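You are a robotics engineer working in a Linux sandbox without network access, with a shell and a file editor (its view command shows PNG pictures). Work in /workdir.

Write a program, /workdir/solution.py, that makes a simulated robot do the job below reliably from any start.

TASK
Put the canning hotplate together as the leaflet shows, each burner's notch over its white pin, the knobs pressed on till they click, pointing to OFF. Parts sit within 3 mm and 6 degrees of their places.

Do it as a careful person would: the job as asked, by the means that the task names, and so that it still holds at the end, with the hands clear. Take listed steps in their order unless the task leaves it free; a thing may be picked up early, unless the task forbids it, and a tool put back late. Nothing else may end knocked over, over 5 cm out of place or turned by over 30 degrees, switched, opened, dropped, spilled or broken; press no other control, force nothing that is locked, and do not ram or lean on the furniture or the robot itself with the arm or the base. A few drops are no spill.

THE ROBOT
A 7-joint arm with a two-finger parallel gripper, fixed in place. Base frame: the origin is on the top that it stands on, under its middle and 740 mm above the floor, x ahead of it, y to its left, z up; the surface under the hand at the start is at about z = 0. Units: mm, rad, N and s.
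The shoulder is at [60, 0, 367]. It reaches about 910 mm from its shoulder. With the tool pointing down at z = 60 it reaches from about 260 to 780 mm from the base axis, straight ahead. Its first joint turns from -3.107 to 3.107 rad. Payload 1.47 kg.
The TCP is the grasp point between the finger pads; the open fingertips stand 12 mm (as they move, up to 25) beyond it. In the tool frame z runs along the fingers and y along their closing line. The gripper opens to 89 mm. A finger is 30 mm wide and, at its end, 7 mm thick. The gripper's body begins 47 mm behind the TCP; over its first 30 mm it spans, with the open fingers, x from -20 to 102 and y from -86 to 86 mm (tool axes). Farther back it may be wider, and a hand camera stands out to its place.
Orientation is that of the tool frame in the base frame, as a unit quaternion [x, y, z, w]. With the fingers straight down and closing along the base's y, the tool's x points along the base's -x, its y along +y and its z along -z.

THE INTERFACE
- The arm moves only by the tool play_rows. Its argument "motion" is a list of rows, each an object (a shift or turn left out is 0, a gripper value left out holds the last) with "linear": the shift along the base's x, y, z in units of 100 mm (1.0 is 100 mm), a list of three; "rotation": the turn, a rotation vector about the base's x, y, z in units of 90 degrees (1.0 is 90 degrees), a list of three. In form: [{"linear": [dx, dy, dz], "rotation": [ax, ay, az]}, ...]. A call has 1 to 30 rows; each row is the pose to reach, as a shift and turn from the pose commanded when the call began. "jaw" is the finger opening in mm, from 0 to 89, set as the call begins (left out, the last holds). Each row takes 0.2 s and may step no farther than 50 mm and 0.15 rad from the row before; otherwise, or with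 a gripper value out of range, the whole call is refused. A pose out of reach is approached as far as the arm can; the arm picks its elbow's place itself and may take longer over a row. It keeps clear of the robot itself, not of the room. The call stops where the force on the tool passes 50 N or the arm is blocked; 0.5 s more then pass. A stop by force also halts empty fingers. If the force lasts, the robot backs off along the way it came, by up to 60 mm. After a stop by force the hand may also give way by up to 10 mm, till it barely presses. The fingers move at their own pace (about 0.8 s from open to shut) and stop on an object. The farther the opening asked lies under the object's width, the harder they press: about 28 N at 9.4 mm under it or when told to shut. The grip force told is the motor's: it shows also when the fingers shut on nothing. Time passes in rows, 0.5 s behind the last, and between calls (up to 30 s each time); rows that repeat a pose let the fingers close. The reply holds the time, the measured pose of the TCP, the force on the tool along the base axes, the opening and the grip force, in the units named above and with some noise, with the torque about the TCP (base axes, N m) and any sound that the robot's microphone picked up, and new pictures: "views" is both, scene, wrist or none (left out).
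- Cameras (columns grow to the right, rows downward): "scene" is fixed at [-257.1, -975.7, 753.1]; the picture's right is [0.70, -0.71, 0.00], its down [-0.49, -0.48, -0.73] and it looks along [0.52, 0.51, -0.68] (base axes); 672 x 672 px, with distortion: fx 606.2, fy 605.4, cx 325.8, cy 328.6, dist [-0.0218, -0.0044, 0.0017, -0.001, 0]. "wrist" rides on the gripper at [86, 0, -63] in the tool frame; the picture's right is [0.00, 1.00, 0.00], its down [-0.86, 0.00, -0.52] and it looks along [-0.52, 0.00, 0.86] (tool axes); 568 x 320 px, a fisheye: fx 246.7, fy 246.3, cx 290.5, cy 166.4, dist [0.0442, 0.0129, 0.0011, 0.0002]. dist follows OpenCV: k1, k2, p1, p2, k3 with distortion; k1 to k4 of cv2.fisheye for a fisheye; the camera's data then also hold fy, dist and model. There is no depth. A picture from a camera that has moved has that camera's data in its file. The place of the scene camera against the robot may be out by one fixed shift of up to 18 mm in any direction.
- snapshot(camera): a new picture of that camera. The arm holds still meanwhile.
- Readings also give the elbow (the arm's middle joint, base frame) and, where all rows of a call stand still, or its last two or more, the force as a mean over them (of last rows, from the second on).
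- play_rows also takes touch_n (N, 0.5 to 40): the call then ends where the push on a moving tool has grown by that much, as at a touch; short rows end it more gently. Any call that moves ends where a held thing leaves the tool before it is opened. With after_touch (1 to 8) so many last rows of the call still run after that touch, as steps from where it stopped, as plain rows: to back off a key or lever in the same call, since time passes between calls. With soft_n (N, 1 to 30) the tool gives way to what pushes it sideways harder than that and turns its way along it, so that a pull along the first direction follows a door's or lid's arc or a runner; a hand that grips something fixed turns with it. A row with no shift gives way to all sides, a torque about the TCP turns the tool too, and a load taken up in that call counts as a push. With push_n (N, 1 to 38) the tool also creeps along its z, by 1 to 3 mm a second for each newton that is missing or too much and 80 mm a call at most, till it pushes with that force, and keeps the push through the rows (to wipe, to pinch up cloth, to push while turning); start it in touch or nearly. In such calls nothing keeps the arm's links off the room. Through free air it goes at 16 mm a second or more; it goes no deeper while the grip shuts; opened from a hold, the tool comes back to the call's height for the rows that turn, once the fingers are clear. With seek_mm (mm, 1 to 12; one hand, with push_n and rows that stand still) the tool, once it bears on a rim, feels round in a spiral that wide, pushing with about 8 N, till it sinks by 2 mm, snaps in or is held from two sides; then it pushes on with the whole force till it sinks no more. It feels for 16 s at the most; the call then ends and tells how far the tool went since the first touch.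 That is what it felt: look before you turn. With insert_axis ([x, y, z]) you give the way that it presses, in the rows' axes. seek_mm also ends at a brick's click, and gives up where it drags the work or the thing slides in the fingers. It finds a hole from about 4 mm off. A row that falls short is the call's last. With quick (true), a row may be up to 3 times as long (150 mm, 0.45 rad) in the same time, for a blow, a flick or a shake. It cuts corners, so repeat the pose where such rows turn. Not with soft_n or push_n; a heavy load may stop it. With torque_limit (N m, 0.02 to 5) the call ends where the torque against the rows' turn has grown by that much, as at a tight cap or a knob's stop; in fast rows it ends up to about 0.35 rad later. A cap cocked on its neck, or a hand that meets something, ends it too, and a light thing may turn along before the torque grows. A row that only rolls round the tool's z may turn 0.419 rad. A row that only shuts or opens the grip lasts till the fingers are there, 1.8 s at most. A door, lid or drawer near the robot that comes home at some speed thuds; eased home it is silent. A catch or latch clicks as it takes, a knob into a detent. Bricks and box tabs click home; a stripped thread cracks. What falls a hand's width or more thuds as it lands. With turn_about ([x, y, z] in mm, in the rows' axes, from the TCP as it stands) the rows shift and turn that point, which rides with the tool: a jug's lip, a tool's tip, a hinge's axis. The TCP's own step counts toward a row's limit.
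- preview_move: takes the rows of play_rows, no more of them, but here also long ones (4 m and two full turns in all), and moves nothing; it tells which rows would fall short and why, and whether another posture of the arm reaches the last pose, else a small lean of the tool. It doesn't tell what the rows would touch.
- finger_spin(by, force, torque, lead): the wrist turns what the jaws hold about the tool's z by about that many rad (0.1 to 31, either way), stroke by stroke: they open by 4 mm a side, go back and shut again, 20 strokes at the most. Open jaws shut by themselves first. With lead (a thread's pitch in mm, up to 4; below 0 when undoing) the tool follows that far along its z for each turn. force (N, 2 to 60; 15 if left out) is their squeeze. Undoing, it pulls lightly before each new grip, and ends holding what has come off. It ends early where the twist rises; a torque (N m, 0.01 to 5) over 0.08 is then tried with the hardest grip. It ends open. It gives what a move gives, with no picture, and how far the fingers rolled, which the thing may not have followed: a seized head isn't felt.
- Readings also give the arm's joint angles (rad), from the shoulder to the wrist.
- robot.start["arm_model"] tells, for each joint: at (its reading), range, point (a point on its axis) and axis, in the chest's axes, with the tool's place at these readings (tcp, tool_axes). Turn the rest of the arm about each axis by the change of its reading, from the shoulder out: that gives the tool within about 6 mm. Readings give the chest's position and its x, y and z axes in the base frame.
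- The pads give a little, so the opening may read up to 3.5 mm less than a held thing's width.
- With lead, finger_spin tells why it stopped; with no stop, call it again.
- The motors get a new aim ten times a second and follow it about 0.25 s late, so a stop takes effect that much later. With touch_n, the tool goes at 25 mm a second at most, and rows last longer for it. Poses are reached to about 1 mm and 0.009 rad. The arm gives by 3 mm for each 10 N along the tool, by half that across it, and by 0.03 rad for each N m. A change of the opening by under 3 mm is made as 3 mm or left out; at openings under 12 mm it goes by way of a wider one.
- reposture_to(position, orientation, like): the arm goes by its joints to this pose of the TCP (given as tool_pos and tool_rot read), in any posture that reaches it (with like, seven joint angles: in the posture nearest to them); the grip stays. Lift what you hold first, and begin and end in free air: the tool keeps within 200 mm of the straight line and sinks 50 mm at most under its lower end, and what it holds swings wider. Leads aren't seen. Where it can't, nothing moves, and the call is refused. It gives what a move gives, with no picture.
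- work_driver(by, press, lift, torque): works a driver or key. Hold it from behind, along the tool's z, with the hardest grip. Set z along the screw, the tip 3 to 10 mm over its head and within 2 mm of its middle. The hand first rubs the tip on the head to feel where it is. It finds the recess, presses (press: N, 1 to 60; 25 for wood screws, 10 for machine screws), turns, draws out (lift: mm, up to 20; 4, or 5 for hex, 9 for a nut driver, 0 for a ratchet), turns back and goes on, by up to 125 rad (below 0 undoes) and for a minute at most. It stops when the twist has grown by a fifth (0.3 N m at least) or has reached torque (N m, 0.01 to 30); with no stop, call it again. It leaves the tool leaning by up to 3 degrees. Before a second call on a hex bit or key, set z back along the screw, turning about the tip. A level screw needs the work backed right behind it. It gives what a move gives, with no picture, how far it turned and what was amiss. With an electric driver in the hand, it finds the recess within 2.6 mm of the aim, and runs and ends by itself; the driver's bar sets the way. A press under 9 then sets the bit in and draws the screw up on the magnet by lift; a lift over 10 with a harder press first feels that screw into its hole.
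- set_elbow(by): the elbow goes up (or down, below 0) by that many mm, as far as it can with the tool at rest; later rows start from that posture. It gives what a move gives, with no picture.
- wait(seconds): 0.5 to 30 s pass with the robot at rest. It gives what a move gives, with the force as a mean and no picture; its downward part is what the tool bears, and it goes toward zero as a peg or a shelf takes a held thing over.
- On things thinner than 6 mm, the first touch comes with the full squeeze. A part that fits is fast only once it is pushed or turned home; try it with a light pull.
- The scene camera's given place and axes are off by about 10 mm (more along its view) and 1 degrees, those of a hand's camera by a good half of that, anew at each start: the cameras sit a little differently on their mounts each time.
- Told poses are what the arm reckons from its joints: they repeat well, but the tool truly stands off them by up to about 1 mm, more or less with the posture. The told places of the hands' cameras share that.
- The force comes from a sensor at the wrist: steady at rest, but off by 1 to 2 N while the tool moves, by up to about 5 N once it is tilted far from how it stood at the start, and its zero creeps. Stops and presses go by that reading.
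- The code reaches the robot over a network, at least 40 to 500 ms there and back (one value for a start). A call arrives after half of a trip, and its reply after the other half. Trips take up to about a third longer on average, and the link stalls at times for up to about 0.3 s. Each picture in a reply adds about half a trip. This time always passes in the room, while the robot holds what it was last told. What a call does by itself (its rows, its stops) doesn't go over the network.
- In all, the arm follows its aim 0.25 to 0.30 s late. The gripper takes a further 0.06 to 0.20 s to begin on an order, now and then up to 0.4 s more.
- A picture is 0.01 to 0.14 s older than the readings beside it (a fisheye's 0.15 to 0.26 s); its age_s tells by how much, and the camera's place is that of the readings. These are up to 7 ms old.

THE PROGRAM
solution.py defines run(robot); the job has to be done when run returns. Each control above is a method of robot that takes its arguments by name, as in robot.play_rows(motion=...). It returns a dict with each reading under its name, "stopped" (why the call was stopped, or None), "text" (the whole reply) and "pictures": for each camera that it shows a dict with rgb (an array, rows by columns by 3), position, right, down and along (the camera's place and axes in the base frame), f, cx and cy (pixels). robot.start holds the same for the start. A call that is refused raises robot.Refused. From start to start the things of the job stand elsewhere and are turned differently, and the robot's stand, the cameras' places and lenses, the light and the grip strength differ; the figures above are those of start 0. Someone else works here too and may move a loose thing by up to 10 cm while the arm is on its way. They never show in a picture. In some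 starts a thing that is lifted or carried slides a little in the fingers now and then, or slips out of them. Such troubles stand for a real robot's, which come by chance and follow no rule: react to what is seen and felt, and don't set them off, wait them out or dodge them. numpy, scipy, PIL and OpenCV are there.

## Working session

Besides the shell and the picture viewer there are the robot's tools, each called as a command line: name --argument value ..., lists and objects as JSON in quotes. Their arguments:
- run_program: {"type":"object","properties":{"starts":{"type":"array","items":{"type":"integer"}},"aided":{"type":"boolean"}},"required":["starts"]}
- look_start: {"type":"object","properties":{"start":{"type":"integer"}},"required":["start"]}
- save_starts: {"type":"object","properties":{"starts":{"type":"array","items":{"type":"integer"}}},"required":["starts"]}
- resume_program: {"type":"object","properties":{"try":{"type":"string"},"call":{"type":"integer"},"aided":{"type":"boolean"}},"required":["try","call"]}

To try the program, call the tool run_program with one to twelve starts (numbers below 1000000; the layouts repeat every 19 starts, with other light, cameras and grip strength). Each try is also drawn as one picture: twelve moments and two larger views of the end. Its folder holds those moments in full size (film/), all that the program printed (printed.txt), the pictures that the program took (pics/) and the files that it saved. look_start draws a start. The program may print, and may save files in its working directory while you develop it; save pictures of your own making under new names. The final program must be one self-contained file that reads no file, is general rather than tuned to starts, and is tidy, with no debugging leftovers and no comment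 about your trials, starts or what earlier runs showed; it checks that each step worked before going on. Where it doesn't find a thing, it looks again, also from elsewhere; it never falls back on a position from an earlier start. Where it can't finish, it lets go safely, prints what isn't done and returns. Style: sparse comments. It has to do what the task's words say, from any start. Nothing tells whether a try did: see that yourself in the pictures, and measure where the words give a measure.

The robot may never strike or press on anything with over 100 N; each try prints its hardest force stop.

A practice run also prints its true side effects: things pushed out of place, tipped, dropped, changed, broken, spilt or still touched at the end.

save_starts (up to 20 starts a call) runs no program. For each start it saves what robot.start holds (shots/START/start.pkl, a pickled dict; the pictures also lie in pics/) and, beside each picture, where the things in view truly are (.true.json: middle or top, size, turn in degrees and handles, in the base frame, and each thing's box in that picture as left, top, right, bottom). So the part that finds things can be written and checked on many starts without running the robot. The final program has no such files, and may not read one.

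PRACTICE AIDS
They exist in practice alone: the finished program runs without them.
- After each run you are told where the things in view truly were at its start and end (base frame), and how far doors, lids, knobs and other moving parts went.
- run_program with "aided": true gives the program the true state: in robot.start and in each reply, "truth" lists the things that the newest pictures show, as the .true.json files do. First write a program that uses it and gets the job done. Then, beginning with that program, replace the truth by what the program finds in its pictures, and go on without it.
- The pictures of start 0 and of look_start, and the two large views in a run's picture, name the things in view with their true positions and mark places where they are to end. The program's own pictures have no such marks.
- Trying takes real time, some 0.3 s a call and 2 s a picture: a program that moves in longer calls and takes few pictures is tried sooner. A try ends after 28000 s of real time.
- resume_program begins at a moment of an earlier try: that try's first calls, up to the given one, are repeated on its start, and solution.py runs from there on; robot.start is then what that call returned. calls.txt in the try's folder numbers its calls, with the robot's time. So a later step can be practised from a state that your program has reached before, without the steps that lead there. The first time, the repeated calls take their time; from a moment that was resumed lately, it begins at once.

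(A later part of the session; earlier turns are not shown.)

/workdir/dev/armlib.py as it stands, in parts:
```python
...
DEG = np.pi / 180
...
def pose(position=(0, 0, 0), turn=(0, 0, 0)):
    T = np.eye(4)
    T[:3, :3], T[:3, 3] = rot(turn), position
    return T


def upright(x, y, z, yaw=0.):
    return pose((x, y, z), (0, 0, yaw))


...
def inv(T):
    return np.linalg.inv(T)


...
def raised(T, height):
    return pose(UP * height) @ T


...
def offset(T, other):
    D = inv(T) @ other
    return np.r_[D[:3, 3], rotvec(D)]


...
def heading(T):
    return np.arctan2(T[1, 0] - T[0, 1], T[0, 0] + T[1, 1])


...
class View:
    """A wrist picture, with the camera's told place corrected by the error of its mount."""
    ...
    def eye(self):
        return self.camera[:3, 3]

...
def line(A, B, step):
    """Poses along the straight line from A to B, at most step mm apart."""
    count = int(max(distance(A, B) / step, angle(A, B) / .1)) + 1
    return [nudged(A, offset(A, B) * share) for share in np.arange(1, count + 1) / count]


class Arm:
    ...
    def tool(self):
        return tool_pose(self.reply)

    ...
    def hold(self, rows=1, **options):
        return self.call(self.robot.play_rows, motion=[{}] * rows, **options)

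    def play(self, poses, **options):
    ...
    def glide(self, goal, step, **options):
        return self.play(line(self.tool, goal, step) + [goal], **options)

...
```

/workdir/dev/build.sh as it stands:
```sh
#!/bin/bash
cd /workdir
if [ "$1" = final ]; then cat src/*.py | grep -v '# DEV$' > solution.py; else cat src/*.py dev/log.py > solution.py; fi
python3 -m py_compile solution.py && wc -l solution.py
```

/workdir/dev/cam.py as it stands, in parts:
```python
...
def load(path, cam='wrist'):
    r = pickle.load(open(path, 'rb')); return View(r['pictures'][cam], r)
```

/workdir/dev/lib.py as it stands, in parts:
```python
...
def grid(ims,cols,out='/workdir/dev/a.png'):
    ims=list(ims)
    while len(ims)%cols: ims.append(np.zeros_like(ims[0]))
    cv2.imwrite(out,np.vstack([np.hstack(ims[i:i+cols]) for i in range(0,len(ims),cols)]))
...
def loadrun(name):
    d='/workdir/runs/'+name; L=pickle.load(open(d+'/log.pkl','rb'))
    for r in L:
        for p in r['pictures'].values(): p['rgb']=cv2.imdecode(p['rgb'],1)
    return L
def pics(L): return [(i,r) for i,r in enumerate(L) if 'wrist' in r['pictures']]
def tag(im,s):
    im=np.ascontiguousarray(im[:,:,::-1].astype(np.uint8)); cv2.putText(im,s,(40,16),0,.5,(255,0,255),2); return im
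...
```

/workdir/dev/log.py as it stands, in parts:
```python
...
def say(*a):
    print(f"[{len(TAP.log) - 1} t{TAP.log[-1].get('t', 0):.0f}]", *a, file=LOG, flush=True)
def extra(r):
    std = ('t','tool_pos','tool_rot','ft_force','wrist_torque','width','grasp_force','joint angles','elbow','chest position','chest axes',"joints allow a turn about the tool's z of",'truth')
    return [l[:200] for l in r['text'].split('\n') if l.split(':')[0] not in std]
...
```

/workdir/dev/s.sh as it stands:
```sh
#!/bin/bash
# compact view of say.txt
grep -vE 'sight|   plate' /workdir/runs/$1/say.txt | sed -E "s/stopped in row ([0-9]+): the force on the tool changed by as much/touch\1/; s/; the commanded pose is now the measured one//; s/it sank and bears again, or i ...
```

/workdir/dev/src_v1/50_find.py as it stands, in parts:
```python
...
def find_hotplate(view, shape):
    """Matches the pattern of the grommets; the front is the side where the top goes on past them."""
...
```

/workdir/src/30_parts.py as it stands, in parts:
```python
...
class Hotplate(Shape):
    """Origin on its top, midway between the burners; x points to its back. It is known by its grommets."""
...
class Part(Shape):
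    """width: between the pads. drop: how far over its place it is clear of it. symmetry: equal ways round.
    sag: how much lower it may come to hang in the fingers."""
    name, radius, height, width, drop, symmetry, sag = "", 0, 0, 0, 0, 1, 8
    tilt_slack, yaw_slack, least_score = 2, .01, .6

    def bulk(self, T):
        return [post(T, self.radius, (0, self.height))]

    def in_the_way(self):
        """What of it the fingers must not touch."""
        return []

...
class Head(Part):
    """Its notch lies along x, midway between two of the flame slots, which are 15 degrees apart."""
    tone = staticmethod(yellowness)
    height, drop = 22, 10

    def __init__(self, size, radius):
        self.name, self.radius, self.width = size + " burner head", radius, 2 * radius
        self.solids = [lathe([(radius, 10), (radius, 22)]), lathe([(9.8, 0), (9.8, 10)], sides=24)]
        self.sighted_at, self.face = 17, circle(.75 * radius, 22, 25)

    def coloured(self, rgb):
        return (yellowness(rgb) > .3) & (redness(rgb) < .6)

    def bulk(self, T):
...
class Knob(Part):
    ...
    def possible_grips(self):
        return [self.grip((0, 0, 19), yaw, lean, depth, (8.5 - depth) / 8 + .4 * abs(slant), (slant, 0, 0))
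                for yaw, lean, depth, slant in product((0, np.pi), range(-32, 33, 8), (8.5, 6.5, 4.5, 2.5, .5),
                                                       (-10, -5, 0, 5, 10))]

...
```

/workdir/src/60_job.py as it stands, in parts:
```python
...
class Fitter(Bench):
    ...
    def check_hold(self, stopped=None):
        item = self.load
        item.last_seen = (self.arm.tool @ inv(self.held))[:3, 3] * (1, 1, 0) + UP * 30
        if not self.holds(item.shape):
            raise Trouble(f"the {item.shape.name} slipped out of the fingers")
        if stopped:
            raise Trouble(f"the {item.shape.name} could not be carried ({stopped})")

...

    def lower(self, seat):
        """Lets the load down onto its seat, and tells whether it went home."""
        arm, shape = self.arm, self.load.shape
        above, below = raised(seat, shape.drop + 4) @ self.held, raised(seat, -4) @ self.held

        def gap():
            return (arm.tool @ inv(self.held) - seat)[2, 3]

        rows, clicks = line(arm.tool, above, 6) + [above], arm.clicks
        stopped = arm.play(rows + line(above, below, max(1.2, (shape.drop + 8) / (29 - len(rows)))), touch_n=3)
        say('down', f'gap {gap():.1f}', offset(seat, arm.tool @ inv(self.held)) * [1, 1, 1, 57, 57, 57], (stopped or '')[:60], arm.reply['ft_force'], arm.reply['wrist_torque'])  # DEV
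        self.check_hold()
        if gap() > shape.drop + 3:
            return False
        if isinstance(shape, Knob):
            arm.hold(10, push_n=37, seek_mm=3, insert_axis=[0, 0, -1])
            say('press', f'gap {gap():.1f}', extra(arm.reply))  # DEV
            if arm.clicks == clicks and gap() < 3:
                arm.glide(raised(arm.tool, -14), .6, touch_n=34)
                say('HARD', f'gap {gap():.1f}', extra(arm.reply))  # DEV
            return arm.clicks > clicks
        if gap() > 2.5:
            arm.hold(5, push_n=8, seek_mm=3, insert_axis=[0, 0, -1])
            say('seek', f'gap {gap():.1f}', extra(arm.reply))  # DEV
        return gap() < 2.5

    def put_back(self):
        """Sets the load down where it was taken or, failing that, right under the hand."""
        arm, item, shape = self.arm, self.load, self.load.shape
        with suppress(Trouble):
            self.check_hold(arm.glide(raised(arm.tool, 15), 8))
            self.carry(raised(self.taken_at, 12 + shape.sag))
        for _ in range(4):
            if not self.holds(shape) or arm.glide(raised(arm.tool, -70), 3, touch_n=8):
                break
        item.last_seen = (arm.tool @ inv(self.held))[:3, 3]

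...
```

```bash
cd /workdir; python3 - <<'EOF'
import re
p='src/60_job.py'; s=open(p).read()
a=s.index('    def lower(self, seat):'); b=s.index('    def put_back(self):')
s=s[:a]+'''    def gap(self, seat):
        return (self.arm.tool @ inv(self.held) - seat)[2, 3]

    def touch_down(self, seat, height):
        """Lets the load down, slowly from that height over the seat on, till it touches."""
        arm, above, below = self.arm, raised(seat, height) @ self.held, raised(seat, -4) @ self.held
        rows = line(arm.tool, above, 6) + [above]
        stopped = arm.play(rows + line(above, below, max(1, (height + 4) / (29 - len(rows)))), touch_n=2.5)
        say('down', f'gap {self.gap(seat):.1f}', offset(seat, arm.tool @ inv(self.held)) * [1, 1, 1, 57, 57, 57], (stopped or '')[:60], arm.reply['ft_force'], arm.reply['wrist_torque'])  # DEV
        self.check_hold()

    def press(self):
        """Presses on in small steps till it clicks, giving way sideways so that nothing jams. Then it eases off."""
        arm, clicks, rest = self.arm, self.arm.clicks, np.array(self.arm.reply["ft_force"])
        for aim, steps in ((48, 30), (0, 6)):
            for _ in range(steps):
                force = arm.reply["ft_force"] - rest
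                if abs(aim - force[2]) < 3 or aim and arm.clicks > clicks:
                    break
                arm.play([pose(np.r_[force[:2] * .18, max(-2.2, (force[2] - aim) / 4)]) @ arm.tool] * 2)
                say('   press', force, arm.reply['ft_force'], arm.tool[:3, 3], arm.reply['stopped'])  # DEV
        return arm.clicks > clicks

    def lower(self, seat):
        """Lets the load down onto its seat, and tells whether it went home."""
        arm, shape = self.arm, self.load.shape
        for attempt, (shift, turn) in enumerate(shape.aims):
            if attempt:
                arm.glide(raised(arm.tool, 2.5), 3)
            self.touch_down(seat @ upright(shift, 0, 0, turn * DEG), min(self.gap(seat), shape.drop + 4))
            if self.gap(seat) > shape.drop + 3:
                return False
            if self.gap(seat) < 2.5:
                break
        if self.gap(seat) >= 2.5 and not isinstance(shape, Head):
            arm.hold(5, push_n=8, seek_mm=3, insert_axis=[0, 0, -1])
            say('seek', f'gap {self.gap(seat):.1f}', extra(arm.reply))  # DEV
        return self.gap(seat) < 2.5 and (not isinstance(shape, Knob) or self.press())

'''+s[b:]
open(p,'w').write(s)
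p='src/30_parts.py'; s=open(p).read()
s=s.replace('''    sag: how much lower it may come to hang in the fingers."""
    name, radius, height, width, drop, symmetry, sag = "", 0, 0, 0, 0, 1, 8
''','''    sag: how much lower it may come to hang in the fingers. aims: the shifts along x and turns to try it with."""
    name, radius, height, width, drop, symmetry, sag, aims = "", 0, 0, 0, 0, 1, 8, [(0, 0)]
''')
s=s.replace('''    height, drop = 22, 10
''','''    height, drop = 22, 10
    aims = [(-.5, 0), (-.8, 0), (-.8, 2.5), (-.8, -2.5), (-1, 5), (-1, -5)]
''')
s=s.replace("(8.5 - depth) / 8 + .4 * abs(slant)","(8.5 - depth) / 3.5 + .4 * abs(slant)")
open(p,'w').write(s)
EOF
dev/build.sh; dev/s.sh 016_start0 220 | grep -B6 -A12 slipped; for r in runs/020_*; do dev/s.sh $(basename $r) | awk '/plan knob/{p=1} p' | grep down | cut -c1-60; done
```

```text
1377 solution.py
[14 t30] elbow [-0.084, -0.518, -1.372, 2.644, -0.094, 0.588, 1.709] [-1.4 -0.1 -0. 2.6 0.7 0.7 1.1]
[16 t32] plate [289.5 -329.9 58.] [-0.03, 0.08, -0.08] [-3.4 5.9 -3.9] 0.9991673605328892
[22 t53] elbow [-0.206, -0.611, -0.513, 2.655, -0.817, 1.025, 1.613] [-0.9 -0.5 0.1 2.7 -0.4 0.8 1.3]
[30 t68] plan drip ring cost 1.8 = 1.6 + 0.0 + 0.2 rolls -76 -76 lean 13
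[32 t73] take drip ring [186.8 55.3 8.9] tilt 0.3 m 0.85 n 3 moved [-0.4 0.4 -0.7 2.4 0.6 0.] ERR [-0.2 0.3 0.9] tilt 0
[34 t77] shut 5.9 27.1 None [0.3 -0.4 0.1 0. -0.1 -0.1] [0.0, 0.2, -0.3]
[36 t80] TROUBLE the drip ring slipped out of the fingers
[41 t90] elbow [-0.215, -0.422, 1.253, 2.916, 0.269, 0.768, 2.365] [0.8 -0.2 0. 2.9 -0.3 0.8 2.8]
[43 t92] plan drip ring cost 1.0 = 0.8 + 0.1 + 0.2 rolls -64 -63 lean 6
[45 t96] take drip ring [210.7 69.3 8.5] tilt 0.5 m 0.91 n 3 moved [0.2 -0.2 0.2 3.5 -0.1 0.] ERR [-0.2 0.3 0.5] tilt 0
[47 t101] shut 5.1 27.0 None [0.4 0. 0.1 0.2 0.5 0.1] [-0.1, 0.1, -0.5]
[51 t112] wide 0.24 0.96 [1.7 0.5 -6. 1.4 -2.4 -0.2]
[51 t112] hand m 0.96 [1.7 0.5 -6. 1.4 -2.4 -0.2] [-0.1, 0.1, -1.0] ERR [-0.7 -0.2 0.2] tilt 3
[52 t118] down gap 0.6 [0.2 -0.7 0.6 -0.4 -0.1 0.1] touch29 [-0.3, 0.5, 0.1] [-0.03, -0.08, 0.01]
[55 t122] sits drip ring m 0.84 [0.4 -0.5 1. 0.2 0.1 0.] ERR [-0.2 -0.3 0.8] tilt 0
[57 t128] plan drip ring cost 0.2 = 0.0 + 0.0 + 0.2 rolls 22 25 lean 0
[59 t134] take drip ring [103.4 -695.6 6.5] tilt 6.4 m 0.84 n 3 moved [0. 0.1 0.3 0.5 -0.3 -0.] ERR [-0.5 0.4 0.4] tilt 6
[61 t138] shut 5.1 26.6 None [0.4 0.8 -0.6 0. -0.1 0.1] [-0.3, 0.2, -0.5]
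[64 t144] hand m 0.88 [0.7 -0.4 -1.4 -0.7 -1.2 0.] [-0.2, -0.1, -1.3] ERR [-1.3 0.4 0.3] tilt 0
[185 t348] down gap 0.8 [-0.3 -0.4 0.8 -0.1 0.4 0.2] touch21
[205 t388] down gap 10.0 [0.7 -0.1 9.9 -0.2 -0.1 0.1] touch1
[201 t390] down gap 10.0 [-0.5 0.1 10. -0.1 0.1 0.1] touch14
[220 t425] down gap 9.5 [-0.2 -0. 9.5 -0.1 -0.1 -0.3] touch1
[191 t351] down gap 9.8 [0.1 0.4 9.8 0.4 -0.2 -0.5] touch14 
[210 t382] down gap 9.7 [-0.5 -0. 9.7 -0. -0.1 0.1] touch14 
[187 t364] down gap 10.3 [0.3 -0.5 10.3 0.2 0.1 0.] touch14 
[206 t399] down gap 9.7 [0.3 -0.6 9.7 -0.2 -0.1 -0.3] touch1
[211 t414] down gap 9.4 [0.7 -0.2 9.4 0.3 0. 0.2] touch13 [0
[216 t431] down gap 8.9 [1.2 -0.1 8.9 0.1 -0.1 0.1] touch13 
[186 t372] down gap 9.7 [-0.3 0.2 9.7 -0.2 0.1 -0.] touch14 
[205 t414] down gap 10.3 [-0.3 -0.7 10.3 -0.2 0.1 0.1] touch
[210 t431] down gap 9.8 [-0.1 0.2 9.8 0.3 -0.1 -0.1] touch12
[191 t361] down gap 10.0 [0.5 -0. 10. -0.2 -0.2 0.] touch13 
[210 t398] down gap 9.8 [-0.1 -0. 9.8 -0.3 0.2 -0.2] touch14
[184 t362] down gap 12.4 [-0.2 -0.7 12.4 0.1 0.2 -0.2] touch
[203 t402] down gap 10.5 [0.4 0.2 10.5 0.3 0.1 -0.] touch14 
[225 t429] down gap 9.7 [0.2 -0.3 9.7 0. -0.1 0.] touch13 [-
[244 t467] down gap 0.3 [0.2 -0.1 0.3 -0.1 -0.2 -0.] touch22
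[208 t411] down gap 9.7 [-0.2 0.5 9.7 0.1 0. 0.3] touch14 [-
[227 t454] down gap 9.3 [-0. -0.1 9.3 0.2 0.1 -0.2] touch14 
[232 t470] down gap 4.6 [0.9 0. 4.6 -0.1 0.2 0.3] touch16 [0
```

```bash
cd /workdir; python3 - <<'EOF'
p='src/60_job.py'; s=open(p).read()
a=s.index('    def press(self):'); b=s.index('    def put_back(self):')
s=s[:a]+'''    def press(self, target):
        """Changes the downward push in steps, up to a click, giving way sideways so that nothing jams."""
        arm, clicks = self.arm, self.arm.clicks
        for _ in range(30):
            *sideways, push = arm.reply["ft_force"]
            if abs(target - push) < 3 or arm.clicks > clicks:
                break
            arm.play([pose((*np.multiply(sideways, .18), max(-2.2, (push - target) / 4))) @ arm.tool] * 2)
            say('   press', arm.reply['ft_force'], arm.tool[:3, 3], arm.reply['stopped'])  # DEV

    def lower(self, seat):
        """Lets the load down onto its seat, and tells whether it went home."""
        arm, shape, clicks = self.arm, self.load.shape, self.arm.clicks
        for attempt, (shift, turn) in enumerate(shape.aims):
            if attempt:
                arm.glide(raised(arm.tool, 2.5), 3)
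            self.touch_down(seat @ upright(shift, 0, 0, turn * DEG), min(self.gap(seat), shape.drop + 4))
            if self.gap(seat) > shape.drop + 3:
                return False
            if self.gap(seat) < 2.5:
                break
        if isinstance(shape, Knob):
            arm.hold(10, push_n=37, seek_mm=3, insert_axis=[0, 0, -1])
            say('press', f'gap {self.gap(seat):.1f}', extra(arm.reply))  # DEV
            if arm.clicks == clicks and self.gap(seat) < 3:
                self.press(48)
                self.press(1)
            return arm.clicks > clicks
        if self.gap(seat) >= 2.5 and not isinstance(shape, Head):
            arm.hold(5, push_n=8, seek_mm=3, insert_axis=[0, 0, -1])
            say('seek', f'gap {self.gap(seat):.1f}', extra(arm.reply))  # DEV
        return self.gap(seat) < 2.5

'''+s[b:]
open(p,'w').write(s)
EOF
dev/build.sh; cd dev; python3 t10.py 2>&1 | cut -c1-250
```

```text
1382 solution.py
0 first(2,27,0) 2.0/13 (3,144) 0.2/0 (2,149) 1.1/0 (2,151) 2.2/12 (3,157) 1.2/12 (2,141) 0.5/0 (2,146) 0.7/10 (4,226) 0.7/20 (3,265) 6.9/24 (3,152) 1.8/0 (2,140) side 79 sink 5 10
1 first(1,1,0) 1.9/13 (3,144) 0.6/0 (2,155) 1.1/0 (2,151) 2.4/12 (3,150) 1.2/12 (2,141) 0.5/0 (2,147) 0.7/10 (4,234) 0.5/10 (2,214) 7.0/24 (3,152) 1.7/0 (2,141) side 62 sink 6 10
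2 first(1,10,0) 1.9/13 (3,145) 0.7/0 (2,154) 1.1/0 (2,149) 2.2/0 (2,155) 0.6/12 (3,142) 0.5/0 (2,146) 0.7/10 (4,234) 0.5/10 (3,214) 7.0/24 (3,153) 1.6/0 (2,140) side 62 sink 7 10
3 first(2,50,0) 2.0/13 (3,145) 1.0/6 (2,152) 1.2/0 (2,149) 2.4/0 (2,157) 1.1/0 (4,167) 0.6/0 (2,146) 0.6/10 (4,234) 0.9/20 (3,219) 7.0/24 (3,153) 1.7/0 (2,140) side 76 sink 1 11
4 first(1,5,0) 0.2/0 (2,148) 0.4/0 (3,142) 1.6/0 (3,137) 1.6/0 (2,151) 0.5/0 (2,146) 0.7/0 (2,147) 0.7/10 (4,273) 0.4/0 (4,251) 1.6/0 (2,144) 3.4/16 (3,167) side 62 sink 5 11
5 first(1,9,0) 1.9/13 (3,144) 1.0/6 (2,153) 1.1/0 (2,151) 2.3/12 (3,155) 1.2/0 (2,140) 0.5/0 (2,146) 0.7/10 (4,281) 0.5/10 (2,214) 7.0/24 (3,152) 1.4/0 (2,142) side 90 sink 1 11
6 first(2,27,0) 1.9/13 (3,145) 0.3/0 (2,152) 1.2/0 (2,149) 2.8/12 (2,164) 1.0/0 (3,142) 0.5/0 (2,145) 0.6/10 (4,232) 0.5/10 (2,212) 7.0/24 (3,153) 1.8/0 (2,141) side 63 sink 1 10
7 first(1,4,0) 1.9/13 (3,145) 0.3/0 (2,152) 1.6/0 (2,150) 2.2/12 (2,156) 0.8/12 (2,141) 0.5/0 (2,146) 0.7/10 (3,207) 1.1/20 (3,233) 7.0/24 (3,153) 1.6/0 (2,139) side 66 sink 4 10
8 first(1,12,0) 1.9/13 (3,145) 0.2/0 (2,149) 1.1/0 (2,153) 2.7/12 (2,151) 0.8/12 (2,141) 0.6/12 (2,148) 0.7/10 (4,225) 1.0/20 (3,238) 7.0/24 (3,153) 1.8/0 (2,140) side 72 sink 4 10
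9 first(1,5,0) 1.9/13 (3,144) 0.2/0 (2,152) 1.1/0 (2,151) 3.3/12 (2,150) 1.6/0 (2,140) 0.5/0 (2,147) 0.7/10 (4,233) 0.7/20 (3,229) 7.0/24 (3,152) 1.7/0 (3,142) side 80 sink 4 13
10 first(2,55,0) 1.9/13 (3,144) 0.3/0 (2,154) 1.3/0 (2,149) 2.2/12 (3,157) 0.9/0 (2,140) 0.5/0 (2,147) 0.7/10 (4,232) 1.0/20 (3,269) 7.0/24 (3,152) 1.5/0 (2,141) side 69 sink 4 11
11 first(1,10,0) 1.9/13 (3,144) 0.2/0 (2,151) 1.1/0 (2,151) 1.9/0 (2,149) 1.2/12 (2,141) 0.6/0 (2,146) 0.7/10 (4,282) 0.8/10 (3,314) 3.7/8 (3,164) 1.4/0 (2,141) side 85 sink 1 17
12 first(1,4,0) 0.6/0 (3,142) 0.2/0 (2,147) 1.2/0 (2,145) 1.7/0 (2,143) 0.6/12 (2,142) 0.6/0 (2,146) 0.7/10 (4,267) 0.4/0 (3,231) 2.6/16 (3,166) 1.6/0 (2,142) side 83 sink 2 11
13 first(2,32,1) 0.6/0 !NO ROUTE (3,144) 0.2/0 (2,148) 1.1/0 (2,151) 2.2/12 (3,151) 0.9/12 (2,142) 0.6/0 (2,147) 0.7/10 (4,230) 0.4/0 (3,236) 5.7/24 (3,171) 1.7/0 (2,143) side 93 sink 5 17
14 first(1,64,0) 1.9/13 (3,144) 0.2/0 (2,150) 2.0/0 (2,152) 2.3/12 (2,153) 1.0/12 (2,141) 1.5/0 (2,149) 0.7/10 (4,259) 0.8/20 (4,269) 7.0/24 (3,152) 1.7/0 (2,141) side 86 sink 5 12
15 first(1,9,0) 1.9/13 (3,144) 0.2/0 (2,148) 1.2/0 (2,152) 2.3/0 (2,154) 1.0/0 (2,140) 0.6/12 (2,147) 0.7/10 (4,232) 1.3/30 (3,228) 6.9/24 (3,152) 1.7/0 (2,140) side 93 sink 2 10
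16 !NO ROUTE first(3,37,80) 1.9/13 (3,144) 0.2/0 (2,151) 1.4/0 (2,149) 3.0/12 (2,150) 0.6/12 (3,142) 0.5/0 (2,146) 0.6/10 (4,234) 0.7/20 (4,239) 7.0/24 (3,152) 1.5/0 (2,141) side 67 sink 80 12
17 first(1,4,0) 1.9/13 (3,144) 0.3/0 (2,153) 1.3/0 (2,150) 2.5/12 (2,150) 0.6/12 (4,224) 0.6/0 (2,145) 0.7/10 (4,283) 1.5/30 (4,218) 7.0/24 (3,152) 1.6/0 (2,140) side 77 sink 1 11
18 first(2,36,0) 1.9/13 (3,146) 0.8/0 (2,154) 1.2/0 (2,148) 2.0/0 (3,150) 0.6/12 (3,143) 0.6/0 (2,146) 0.6/10 (4,226) 2.1/30 (3,218) 7.0/24 (3,153) 1.6/0 (2,140) side 83 sink 10 9
```

run_program --starts '[38,39,40,41,42,43,44,45]' --aided true

```text
start 38: the program ran to its end; ended at 448 s after 242 calls; force stops 0; side effects: none; picture: runs/023_start38/film.png
truly, at the start (base frame, mm): canning hotplate middle [270.0, -330.0, 40.0], turned -90.0 degrees; drip ring middle [187.0, 55.0, 16.0], turned -90.0 degrees; large burner head middle [285.0, -580.0, 19.0], turned -125.0 degrees; large burner cap middle [380.0, -80.0, 16.0], turned -90.0 degrees; pan support middle [357.0, 66.0, 28.0], turned 8.0 degrees; drip ring middle [103.0, -696.0, 14.0], turned -112.0 degrees; small burner head middle [285.0, -80.0, 19.0], turned -55.0 degrees; small burner cap middle [373.0, -574.0, 16.0], turned -105.0 degrees; pan support middle [391.0, -737.0, 28.0], turned 136.0 degrees; canning hotplate knob middle [180.0, -80.0, 21.0], turned -50.0 degrees; canning hotplate knob middle [91.0, -576.0, 13.0], turned 93.0 degrees; second burner board middle [275.0, -665.0, 4.0], turned -90.0 degrees; canning hotplate leaflet middle [530.0, -330.0, 133.0], turned -90.0 degrees
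truly, at the end (base frame, mm): canning hotplate middle [270.0, -330.0, 40.0], turned -90.0 degrees; drip ring middle [290.0, -243.0, 66.0], turned -166.0 degrees; large burner head middle [290.0, -244.0, 71.0], turned -90.0 degrees; large burner cap middle [290.0, -244.0, 84.0], turned -135.0 degrees; pan support middle [290.0, -244.0, 82.0], turned -90.0 degrees; drip ring middle [291.0, -416.0, 66.0], turned -82.0 degrees; small burner head middle [290.0, -416.0, 71.0], turned -89.0 degrees; small burner cap middle [290.0, -416.0, 84.0], turned -119.0 degrees; pan support middle [290.0, -417.0, 82.0], turned -180.0 degrees; canning hotplate knob middle [179.0, -244.0, 73.0], turned -91.0 degrees; canning hotplate knob middle [179.0, -416.0, 73.0], turned -90.0 degrees; canning hotplate leaflet middle [530.0, -330.0, 133.0], turned -90.0 degrees; burner board middle [275.0, 5.0, 4.0], turned -90.0 degrees
calls 243 real 830 cpu 29 sim 448.3

start 39: the program ran to its end; ended at 781 s after 405 calls; force stops 0; side effects: none; picture: runs/023_start39/film.png
truly, at the start (base frame, mm): canning hotplate middle [270.0, -330.0, 40.0], turned -90.0 degrees; drip ring middle [187.0, 55.0, 16.0], turned -90.0 degrees; large burner head middle [285.0, -580.0, 19.0], turned -125.0 degrees; large burner cap middle [380.0, -80.0, 16.0], turned -90.0 degrees; pan support middle [397.0, 98.0, 28.0], turned -3.0 degrees; drip ring middle [162.0, -759.0, 16.0], turned -69.0 degrees; small burner head middle [291.0, -22.0, 19.0], turned 31.0 degrees; small burner cap middle [383.0, -593.0, 16.0], turned 11.0 degrees; pan support middle [348.0, -713.0, 32.0], turned -90.0 degrees; canning hotplate knob middle [180.0, -80.0, 21.0], turned -50.0 degrees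; canning hotplate knob middle [117.0, -587.0, 19.0], turned 14.0 degrees; canning hotplate leaflet middle [530.0, -330.0, 133.0], turned -90.0 degrees; burner board middle [275.0, 5.0, 4.0], turned -90.0 degrees
truly, at the end (base frame, mm): canning hotplate middle [270.0, -330.0, 40.0], turned -90.0 degrees; drip ring middle [187.0, 55.0, 16.0], turned -90.0 degrees; large burner head middle [285.0, -580.0, 19.0], turned -125.0 degrees; large burner cap middle [380.0, -80.0, 16.0], turned -90.0 degrees; pan support middle [397.0, 98.0, 28.0], turned -3.0 degrees; drip ring middle [162.0, -759.0, 16.0], turned -69.0 degrees; small burner head middle [291.0, -22.0, 19.0], turned 31.0 degrees; small burner cap middle [383.0, -593.0, 16.0], turned 11.0 degrees; pan support middle [348.0, -713.0, 32.0], turned -90.0 degrees; canning hotplate knob middle [180.0, -80.0, 21.0], turned -50.0 degrees; canning hotplate knob middle [117.0, -587.0, 19.0], turned 14.0 degrees
Trouble: the hotplate was not found
Trouble: the hotplate was not found
Trouble: the hotplate was not found
Trouble: the hotplate was not found
Trouble: the hotplate was not found
Trouble: the hotplate was not found
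Not done: the drip ring on the left
Not done: the drip ring on the right
Not done: the large burner head on the left
Not done: the small burner head on the right
Not done: the large burner cap on the left
Not done: the small burner cap on the right
Not done: the pan support on the left
Not done: the pan support on the right
Not done: the knob on the left
Not done: the knob on the right
calls 341 real 847 cpu 21 sim 780.4

start 40: the program ran to its end; ended at 470 s after 233 calls; force stops 0; side effects: none; picture: runs/023_start40/film.png
truly, at the start (base frame, mm): canning hotplate middle [286.0, -334.0, 40.0], turned -92.0 degrees; drip ring middle [187.0, 55.0, 16.0], turned -90.0 degrees; large burner head middle [285.0, -580.0, 19.0], turned -125.0 degrees; large burner cap middle [380.0, -80.0, 16.0], turned -90.0 degrees; pan support middle [436.0, 89.0, 28.0], turned -146.0 degrees; drip ring middle [159.0, -761.0, 16.0], turned 27.0 degrees; small burner head middle [287.0, -104.0, 19.0], turned 36.0 degrees; small burner cap middle [380.0, -580.0, 16.0], turned -90.0 degrees; pan support middle [348.0, -713.0, 32.0], turned -90.0 degrees; canning hotplate knob middle [180.0, -80.0, 21.0], turned -50.0 degrees; canning hotplate knob middle [138.0, -562.0, 21.0], turned 4.0 degrees; canning hotplate leaflet middle [530.0, -330.0, 133.0], turned -90.0 degrees
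truly, at the end (base frame, mm): canning hotplate middle [286.0, -334.0, 40.0], turned -92.0 degrees; drip ring middle [308.0, -250.0, 66.0], turned -164.0 degrees; large burner head middle [309.0, -249.0, 71.0], turned -89.0 degrees; large burner cap middle [309.0, -250.0, 84.0], turned -121.0 degrees; pan support middle [308.0, -249.0, 82.0], turned 178.0 degrees; drip ring middle [304.0, -421.0, 66.0], turned 55.0 degrees; small burner head middle [304.0, -421.0, 71.0], turned -91.0 degrees; small burner cap middle [304.0, -420.0, 84.0], turned -92.0 degrees; pan support middle [304.0, -422.0, 82.0], turned -92.0 degrees; canning hotplate knob middle [198.0, -246.0, 73.0], turned -92.0 degrees; canning hotplate knob middle [193.0, -418.0, 73.0], turned -91.0 degrees; canning hotplate leaflet middle [530.0, -330.0, 133.0], turned -90.0 degrees; burner board middle [275.0, 5.0, 4.0], turned -90.0 degrees
calls 234 real 904 cpu 32 sim 470.3

start 41: the program ran to its end; ended at 453 s after 223 calls; force stops 0; side effects: none; picture: runs/023_start41/film.png
truly, at the start (base frame, mm): canning hotplate middle [283.0, -337.0, 40.0], turned -88.0 degrees; drip ring middle [187.0, 55.0, 16.0], turned -90.0 degrees; large burner head middle [285.0, -580.0, 19.0], turned -125.0 degrees; large burner cap middle [380.0, -80.0, 16.0], turned -90.0 degrees; pan support middle [371.0, 93.0, 28.0], turned 56.0 degrees; drip ring middle [183.0, -770.0, 16.0], turned -62.0 degrees; small burner head middle [282.0, -100.0, 19.0], turned -139.0 degrees; small burner cap middle [372.0, -598.0, 16.0], turned -144.0 degrees; pan support middle [383.0, -726.0, 28.0], turned -102.0 degrees; canning hotplate knob middle [180.0, -80.0, 21.0], turned -50.0 degrees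; canning hotplate knob middle [175.0, -588.0, 21.0], turned 17.0 degrees; canning hotplate leaflet middle [534.0, -358.0, 133.0], turned -89.0 degrees; burner board middle [275.0, 5.0, 4.0], turned -90.0 degrees; second burner board middle [275.0, -665.0, 4.0], turned -90.0 degrees
truly, at the end (base frame, mm): canning hotplate middle [283.0, -337.0, 40.0], turned -88.0 degrees; drip ring middle [301.0, -251.0, 66.0], turned -164.0 degrees; large burner head middle [301.0, -250.0, 71.0], turned -88.0 degrees; large burner cap middle [301.0, -250.0, 84.0], turned -119.0 degrees; pan support middle [301.0, -250.0, 82.0], turned 2.0 degrees; drip ring middle [307.0, -423.0, 66.0], turned -48.0 degrees; small burner head middle [306.0, -422.0, 71.0], turned -84.0 degrees; small burner cap middle [306.0, -422.0, 84.0], turned -143.0 degrees; pan support middle [306.0, -423.0, 82.0], turned -178.0 degrees; canning hotplate knob middle [190.0, -254.0, 73.0], turned -88.0 degrees; canning hotplate knob middle [195.0, -426.0, 73.0], turned -88.0 degrees; canning hotplate leaflet middle [534.0, -358.0, 133.0], turned -89.0 degrees; burner board middle [275.0, 5.0, 4.0], turned -90.0 degrees; second burner board middle [275.0, -665.0, 4.0], turned -90.0 degrees
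calls 224 real 814 cpu 27 sim 452.3

start 42: the program ran to its end; ended at 643 s after 326 calls; force stops 0; side effects: none; picture: runs/023_start42/film.png
truly, at the start (base frame, mm): canning hotplate middle [320.0, 120.0, 40.0], turned -90.0 degrees; drip ring middle [237.0, 505.0, 16.0], turned -90.0 degrees; large burner head middle [349.0, -133.0, 19.0], turned 167.0 degrees; large burner cap middle [424.0, 387.0, 16.0], turned 131.0 degrees; pan support middle [460.0, 567.0, 28.0], turned 175.0 degrees; drip ring middle [189.0, -281.0, 16.0], turned -30.0 degrees; small burner head middle [337.0, 425.0, 19.0], turned -180.0 degrees; small burner cap middle [451.0, -138.0, 16.0], turned -125.0 degrees; pan support middle [460.0, -284.0, 28.0], turned 49.0 degrees; canning hotplate knob middle [230.0, 370.0, 21.0], turned -50.0 degrees; canning hotplate knob middle [244.0, -118.0, 21.0], turned -110.0 degrees; burner board middle [325.0, 455.0, 4.0], turned -90.0 degrees; canning hotplate leaflet middle [580.0, 120.0, 133.0], turned -90.0 degrees
truly, at the end (base frame, mm): canning hotplate middle [320.0, 120.0, 40.0], turned -90.0 degrees; drip ring middle [340.0, 206.0, 66.0], turned -119.0 degrees; large burner head middle [340.0, 205.0, 71.0], turned -90.0 degrees; large burner cap middle [341.0, 206.0, 84.0], turned 115.0 degrees; pan support middle [341.0, 206.0, 82.0], turned -180.0 degrees; drip ring middle [340.0, 34.0, 66.0], turned 41.0 degrees; small burner head middle [341.0, 34.0, 71.0], turned -90.0 degrees; small burner cap middle [340.0, 34.0, 90.0], turned -101.0 degrees; pan support middle [341.0, 34.0, 82.0], turned 90.0 degrees; canning hotplate knob middle [229.0, 206.0, 73.0], turned -90.0 degrees; canning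 hotplate knob middle [229.0, 34.0, 73.0], turned -91.0 degrees; canning hotplate leaflet middle [580.0, 120.0, 133.0], turned -90.0 degrees; burner board middle [325.0, 455.0, 4.0], turned -90.0 degrees; second burner board middle [325.0, -215.0, 4.0], turned -90.0 degrees
Trouble: the drip ring slipped out of the fingers
Trouble: the small burner cap slipped out of the fingers
Trouble: the pan support slipped out of the fingers
calls 324 real 1075 cpu 39 sim 643.2

start 43: the program ran to its end; ended at 660 s after 294 calls; force stops 0; side effects: none; picture: runs/023_start43/film.png
truly, at the start (base frame, mm): canning hotplate middle [270.0, -330.0, 40.0], turned -90.0 degrees; drip ring middle [187.0, 55.0, 16.0], turned -90.0 degrees; large burner head middle [285.0, -580.0, 19.0], turned -125.0 degrees; large burner cap middle [380.0, -80.0, 16.0], turned -90.0 degrees; pan support middle [408.0, 50.0, 28.0], turned -101.0 degrees; drip ring middle [184.0, -769.0, 16.0], turned 169.0 degrees; small burner head middle [288.0, -30.0, 19.0], turned -85.0 degrees; small burner cap middle [380.0, -580.0, 16.0], turned -90.0 degrees; pan support middle [348.0, -713.0, 32.0], turned -90.0 degrees; canning hotplate knob middle [180.0, -80.0, 21.0], turned -50.0 degrees; canning hotplate knob middle [178.0, -602.0, 21.0], turned -109.0 degrees; second burner board middle [275.0, -665.0, 4.0], turned -90.0 degrees
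truly, at the end (base frame, mm): canning hotplate middle [270.0, -330.0, 40.0], turned -90.0 degrees; drip ring middle [290.0, -244.0, 66.0], turned -148.0 degrees; large burner head middle [290.0, -245.0, 71.0], turned -94.0 degrees; large burner cap middle [290.0, -245.0, 84.0], turned -135.0 degrees; pan support middle [290.0, -245.0, 82.0], turned 180.0 degrees; drip ring middle [291.0, -417.0, 66.0], turned -178.0 degrees; small burner head middle [290.0, -416.0, 71.0], turned -89.0 degrees; small burner cap middle [291.0, -416.0, 84.0], turned -90.0 degrees; pan support middle [290.0, -417.0, 82.0], turned -90.0 degrees; canning hotplate knob middle [179.0, -244.0, 73.0], turned -91.0 degrees; canning hotplate knob middle [179.0, -416.0, 73.0], turned -89.0 degrees; canning hotplate leaflet middle [538.0, -340.0, 133.0], turned -90.0 degrees; burner board middle [275.0, 5.0, 4.0], turned -90.0 degrees
Trouble: the drip ring has moved
Trouble: the small burner head slipped out of the fingers
calls 295 real 1179 cpu 31 sim 660.0

start 44: the program ran to its end; ended at 465 s after 238 calls; force stops 0; side effects: none; picture: runs/023_start44/film.png
truly, at the start (base frame, mm): canning hotplate middle [283.0, -341.0, 40.0], turned -89.0 degrees; drip ring middle [187.0, 55.0, 16.0], turned -90.0 degrees; large burner head middle [285.0, -580.0, 19.0], turned -125.0 degrees; large burner cap middle [380.0, -80.0, 16.0], turned -90.0 degrees; pan support middle [385.0, 110.0, 28.0], turned -24.0 degrees; drip ring middle [165.0, -748.0, 16.0], turned -180.0 degrees; small burner head middle [257.0, -99.0, 19.0], turned 9.0 degrees; small burner cap middle [380.0, -580.0, 16.0], turned -90.0 degrees; pan support middle [348.0, -713.0, 32.0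], turned -90.0 degrees; canning hotplate knob middle [180.0, -80.0, 21.0], turned -50.0 degrees; canning hotplate knob middle [198.0, -592.0, 21.0], turned 71.0 degrees; canning hotplate leaflet middle [530.0, -330.0, 133.0], turned -90.0 degrees
truly, at the end (base frame, mm): canning hotplate middle [283.0, -341.0, 40.0], turned -89.0 degrees; drip ring middle [303.0, -255.0, 66.0], turned -147.0 degrees; large burner head middle [303.0, -254.0, 71.0], turned -87.0 degrees; large burner cap middle [303.0, -253.0, 84.0], turned -132.0 degrees; pan support middle [303.0, -255.0, 82.0], turned -89.0 degrees; drip ring middle [305.0, -427.0, 66.0], turned -164.0 degrees; small burner head middle [305.0, -426.0, 71.0], turned -89.0 degrees; small burner cap middle [304.0, -426.0, 84.0], turned -89.0 degrees; pan support middle [305.0, -427.0, 82.0], turned -89.0 degrees; canning hotplate knob middle [191.0, -256.0, 73.0], turned -89.0 degrees; canning hotplate knob middle [194.0, -428.0, 73.0], turned -89.0 degrees; canning hotplate leaflet middle [530.0, -330.0, 133.0], turned -90.0 degrees; burner board middle [275.0, 5.0, 4.0], turned -90.0 degrees; second burner board middle [275.0, -665.0, 4.0], turned -90.0 degrees
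Trouble: the drip ring has moved
calls 239 real 847 cpu 36 sim 465.1

start 45: the program ran to its end; ended at 573 s after 302 calls; force stops 0; side effects: none; picture: runs/023_start45/film.png
truly, at the start (base frame, mm): canning hotplate middle [289.0, -337.0, 40.0], turned -90.0 degrees; drip ring middle [187.0, 55.0, 16.0], turned -90.0 degrees; large burner head middle [264.0, -580.0, 19.0], turned 103.0 degrees; large burner cap middle [366.0, -80.0, 16.0], turned -168.0 degrees; pan support middle [377.0, 47.0, 32.0], turned -168.0 degrees; drip ring middle [160.0, -749.0, 16.0], turned -39.0 degrees; small burner head middle [285.0, -80.0, 19.0], turned -55.0 degrees; small burner cap middle [380.0, -580.0, 16.0], turned -90.0 degrees; pan support middle [372.0, -745.0, 28.0], turned -100.0 degrees; canning hotplate knob middle [180.0, -80.0, 21.0], turned -50.0 degrees; canning hotplate knob middle [83.0, -568.0, 13.0], turned -180.0 degrees; canning hotplate leaflet middle [530.0, -330.0, 133.0], turned -90.0 degrees; second burner board middle [275.0, -665.0, 4.0], turned -90.0 degrees
truly, at the end (base frame, mm): canning hotplate middle [289.0, -337.0, 40.0], turned -90.0 degrees; drip ring middle [309.0, -250.0, 66.0], turned -168.0 degrees; large burner head middle [309.0, -251.0, 71.0], turned -89.0 degrees; large burner cap middle [309.0, -251.0, 84.0], turned 160.0 degrees; pan support middle [309.0, -251.0, 82.0], turned -179.0 degrees; drip ring middle [309.0, -423.0, 66.0], turned -10.0 degrees; small burner head middle [310.0, -423.0, 71.0], turned -86.0 degrees; small burner cap middle [310.0, -423.0, 84.0], turned -90.0 degrees; pan support middle [310.0, -423.0, 82.0], turned -180.0 degrees; canning hotplate knob middle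 [198.0, -252.0, 73.0], turned -90.0 degrees; canning hotplate knob middle [199.0, -424.0, 73.0], turned -89.0 degrees; canning hotplate leaflet middle [530.0, -330.0, 133.0], turned -90.0 degrees; burner board middle [275.0, 5.0, 4.0], turned -90.0 degrees; second burner board middle [275.0, -665.0, 4.0], turned -90.0 degrees
Trouble: the small burner head was not gripped
Trouble: the large burner cap slipped out of the fingers
Trouble: the pan support has slid too far in the fingers
calls 303 real 1152 cpu 37 sim 572.8
```

```bash
cd /workdir; head -30 runs/023_start39/say.txt | cut -c1-200; cd dev; cat > x5.py <<'EOF'
from lib import *
L=loadrun('023_start39'); P=pics(L); H=Hotplate()
ims=[]
for i,r in P[:12]:
    v=View(r,np.eye(4)); T=find_hotplate(v,H); print(i, None if T is None else (T[:3,3],heading(T)/DEG))
    ims.append(tag(r['pictures']['wrist']['rgb'],str(i)))
grid(ims,3)
EOF
python3 x5.py
```

```text
[12 t22] REFUSED it found no way there; nothing moved
[12 t22] SWING refused: it found no way there; nothing moved 0.0 [-1.5 -0.6 -0.   2.6 -0.   0.7  0. ] [-1.  -0.8 -0.   2.7  0.   0.8 -0. ] [-1.538, -0.576, -0.031, 2.553, -0.023, 0.747, 0.016]
[25 t51] plate [ 277.  -338.4   58. ] [0.0, 0.0, 0.0] [0. 0. 0.] 0.0
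[39 t79] REFUSED it found no way there; nothing moved
[39 t79] SWING refused: it found no way there; nothing moved 0.0 [ 1.4 -0.6 -0.   2.6 -0.   0.7  0. ] [ 2.4 -0.6 -0.   2.6  0.   0.7 -0. ] [1.431, -0.576, -0.012, 2.552, -0.021, 0.749, 0.017]
[41 t89] REFUSED it found no way there; nothing moved
[41 t89] SWING refused: it found no way there; nothing moved 0.0 [ 3.  -0.8 -0.7  2.5 -0.7  1.   0.6] [ 2.4 -0.9 -0.   2.9  0.   0.6 -0. ] [3.012, -0.799, -0.724, 2.51, -0.737, 0.955, 0.562]
[42 t90] REFUSED row 1 steps farther than a row can; nothing moved
[42 t90] REFUSED it found no way there; nothing moved
[42 t90] SWING refused: it found no way there; nothing moved 0.0 [ 3.  -0.8 -0.7  2.5 -0.7  1.   0.6] [ 2.4 -0.2 -0.   2.1  0.   1.  -0. ] [3.012, -0.799, -0.724, 2.51, -0.737, 0.955, 0.562]
[43 t92] REFUSED row 1 steps farther than a row can; nothing moved
[49 t106] SWING None 2.9000000000000057 [ 0.1 -0.  -0.1  2.1 -0.   0.7  0. ] [-0.8 -0.  -0.   2.1  0.   0.7 -0. ] [-0.286, -0.017, -0.494, 2.051, -0.016, 0.686, 0.016]
[52 t111] SWING None 1.8999999999999915 [ 0.1 -0.  -0.1  2.  -0.   0.7  0. ] [ 0.8 -0.  -0.   2.1  0.   0.7 -0. ] [0.475, -0.016, 0.314, 2.047, 0.0, 0.693, 0.0]
[55 t116] SWING None 1.8999999999999915 [ 0.1 -0.  -0.1  2.   0.   0.7 -0. ] [-0.8 -0.  -0.   2.  -0.   0.7  0. ] [-0.328, -0.017, -0.459, 2.053, -0.009, 0.682, 0.005]
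[56 t119] SWING None 3.1000000000000085 [-0.3 -0.  -0.5  2.1 -0.   0.7  0. ] [-1.6 -0.  -0.   2.1  0.   0.7 -0. ] [-1.122, -0.016, -0.447, 2.051, -0.005, 0.684, 0.002]
[59 t125] SWING None 2.6000000000000085 [-0.7 -0.  -0.1  2.  -0.   0.7  0. ] [-0.  -0.   0.   2.1  0.   0.7 -0. ] [-0.269, -0.019, 0.264, 2.058, 0.01, 0.679, -0.009]
[60 t128] SWING None 2.8999999999999915 [-0.3 -0.   0.3  2.1  0.   0.7 -0. ] [ 0.8 -0.   0.   2.1  0.   0.7 -0. ] [0.152, -0.017, 0.627, 2.049, 0.019, 0.691, -0.019]
[61 t131] SWING None 3.3000000000000114 [ 0.2 -0.   0.6  2.   0.   0.7 -0. ] [ 1.6 -0.  -0.   2.1  0.   0.7 -0. ] [1.319, -0.014, 0.25, 2.049, 0.0, 0.688, -0.002]
[64 t138] SWING None 3.0 [ 0.8 -0.  -0.2  2.1 -0.   0.7  0. ] [-0.4 -0.  -0.   2.1 -0.   0.7 -0. ] [0.201, -0.017, -0.59, 2.051, -0.016, 0.688, 0.014]
[65 t142] SWING None 3.5 [ 0.2 -0.  -0.6  2.1 -0.   0.7  0. ] [-1.4 -0.  -0.   2.1 -0.   0.7 -0. ] [-1.141, -0.012, -0.234, 2.047, -0.005, 0.693, 0.002]
[66 t145] SWING None 3.0 [-1.1 -0.  -0.2  2.  -0.   0.7  0. ] [-2.4 -0.  -0.   2.1  0.   0.7 -0. ] [-1.562, -0.019, -0.789, 2.047, -0.019, 0.689, 0.016]
[68 t150] SWING None 2.9000000000000057 [-1.6 -0.  -0.8  2.  -0.   0.7  0. ] [-1.4 -0.   0.   2.   0.   0.7 -0. ] [-1.042, -0.016, -0.377, 2.049, -0.003, 0.689, -0.003]
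[70 t154] SWING None 2.0 [-0.5 -0.   0.1  2.   0.   0.7 -0. ] [ 0.5 -0.   0.   2.   0.   0.7 -0. ] [-0.016, -0.024, 0.483, 2.058, 0.019, 0.688, -0.016]
[71 t157] SWING None 3.4000000000000057 [-0.  -0.   0.5  2.1  0.   0.7 -0. ] [ 1.4 -0.   0.   2.   0.   0.7 -0. ] [1.11, -0.014, 0.298, 2.046, 0.012, 0.693, -0.007]
[71 t157] REFUSED it found no way there; nothing moved
[71 t157] SWING refused: it found no way there; nothing moved 0.0 [ 1.1 -0.   0.3  2.   0.   0.7 -0. ] [ 2.4 -0.  -0.   2.1  0.   0.7 -0. ] [1.11, -0.014, 0.298, 2.046, 0.012, 0.693, -0.007]
[73 t168] REFUSED it found no way there; nothing moved
[73 t168] SWING refused: it found no way there; nothing moved 0.0 [ 2.3 -0.  -0.3  2.1 -0.   0.7  0. ] [ 2.4 -0.3 -0.   2.4  0.   0.4 -0. ] [2.279, -0.014, -0.288, 2.051, -0.003, 0.684, 0.0]
[74 t174] REFUSED it found no way there; nothing moved
[74 t174] SWING refused: it found no way there; nothing moved 0.0 [ 3.  -0.3 -0.6  2.4 -0.4  0.5  0.3] [ 2.4 -0.3 -0.   2.4  0.   0.4 -0. ] [2.969, -0.321, -0.6, 2.389, -0.393, 0.457, 0.288]
0 None
3 None
5 None
8 None
12 (array([ 276.98, -338.35,   58.  ]), np.float64(0.0))
15 None
17 None
19 None
21 None
23 None
25 None
30 None
```

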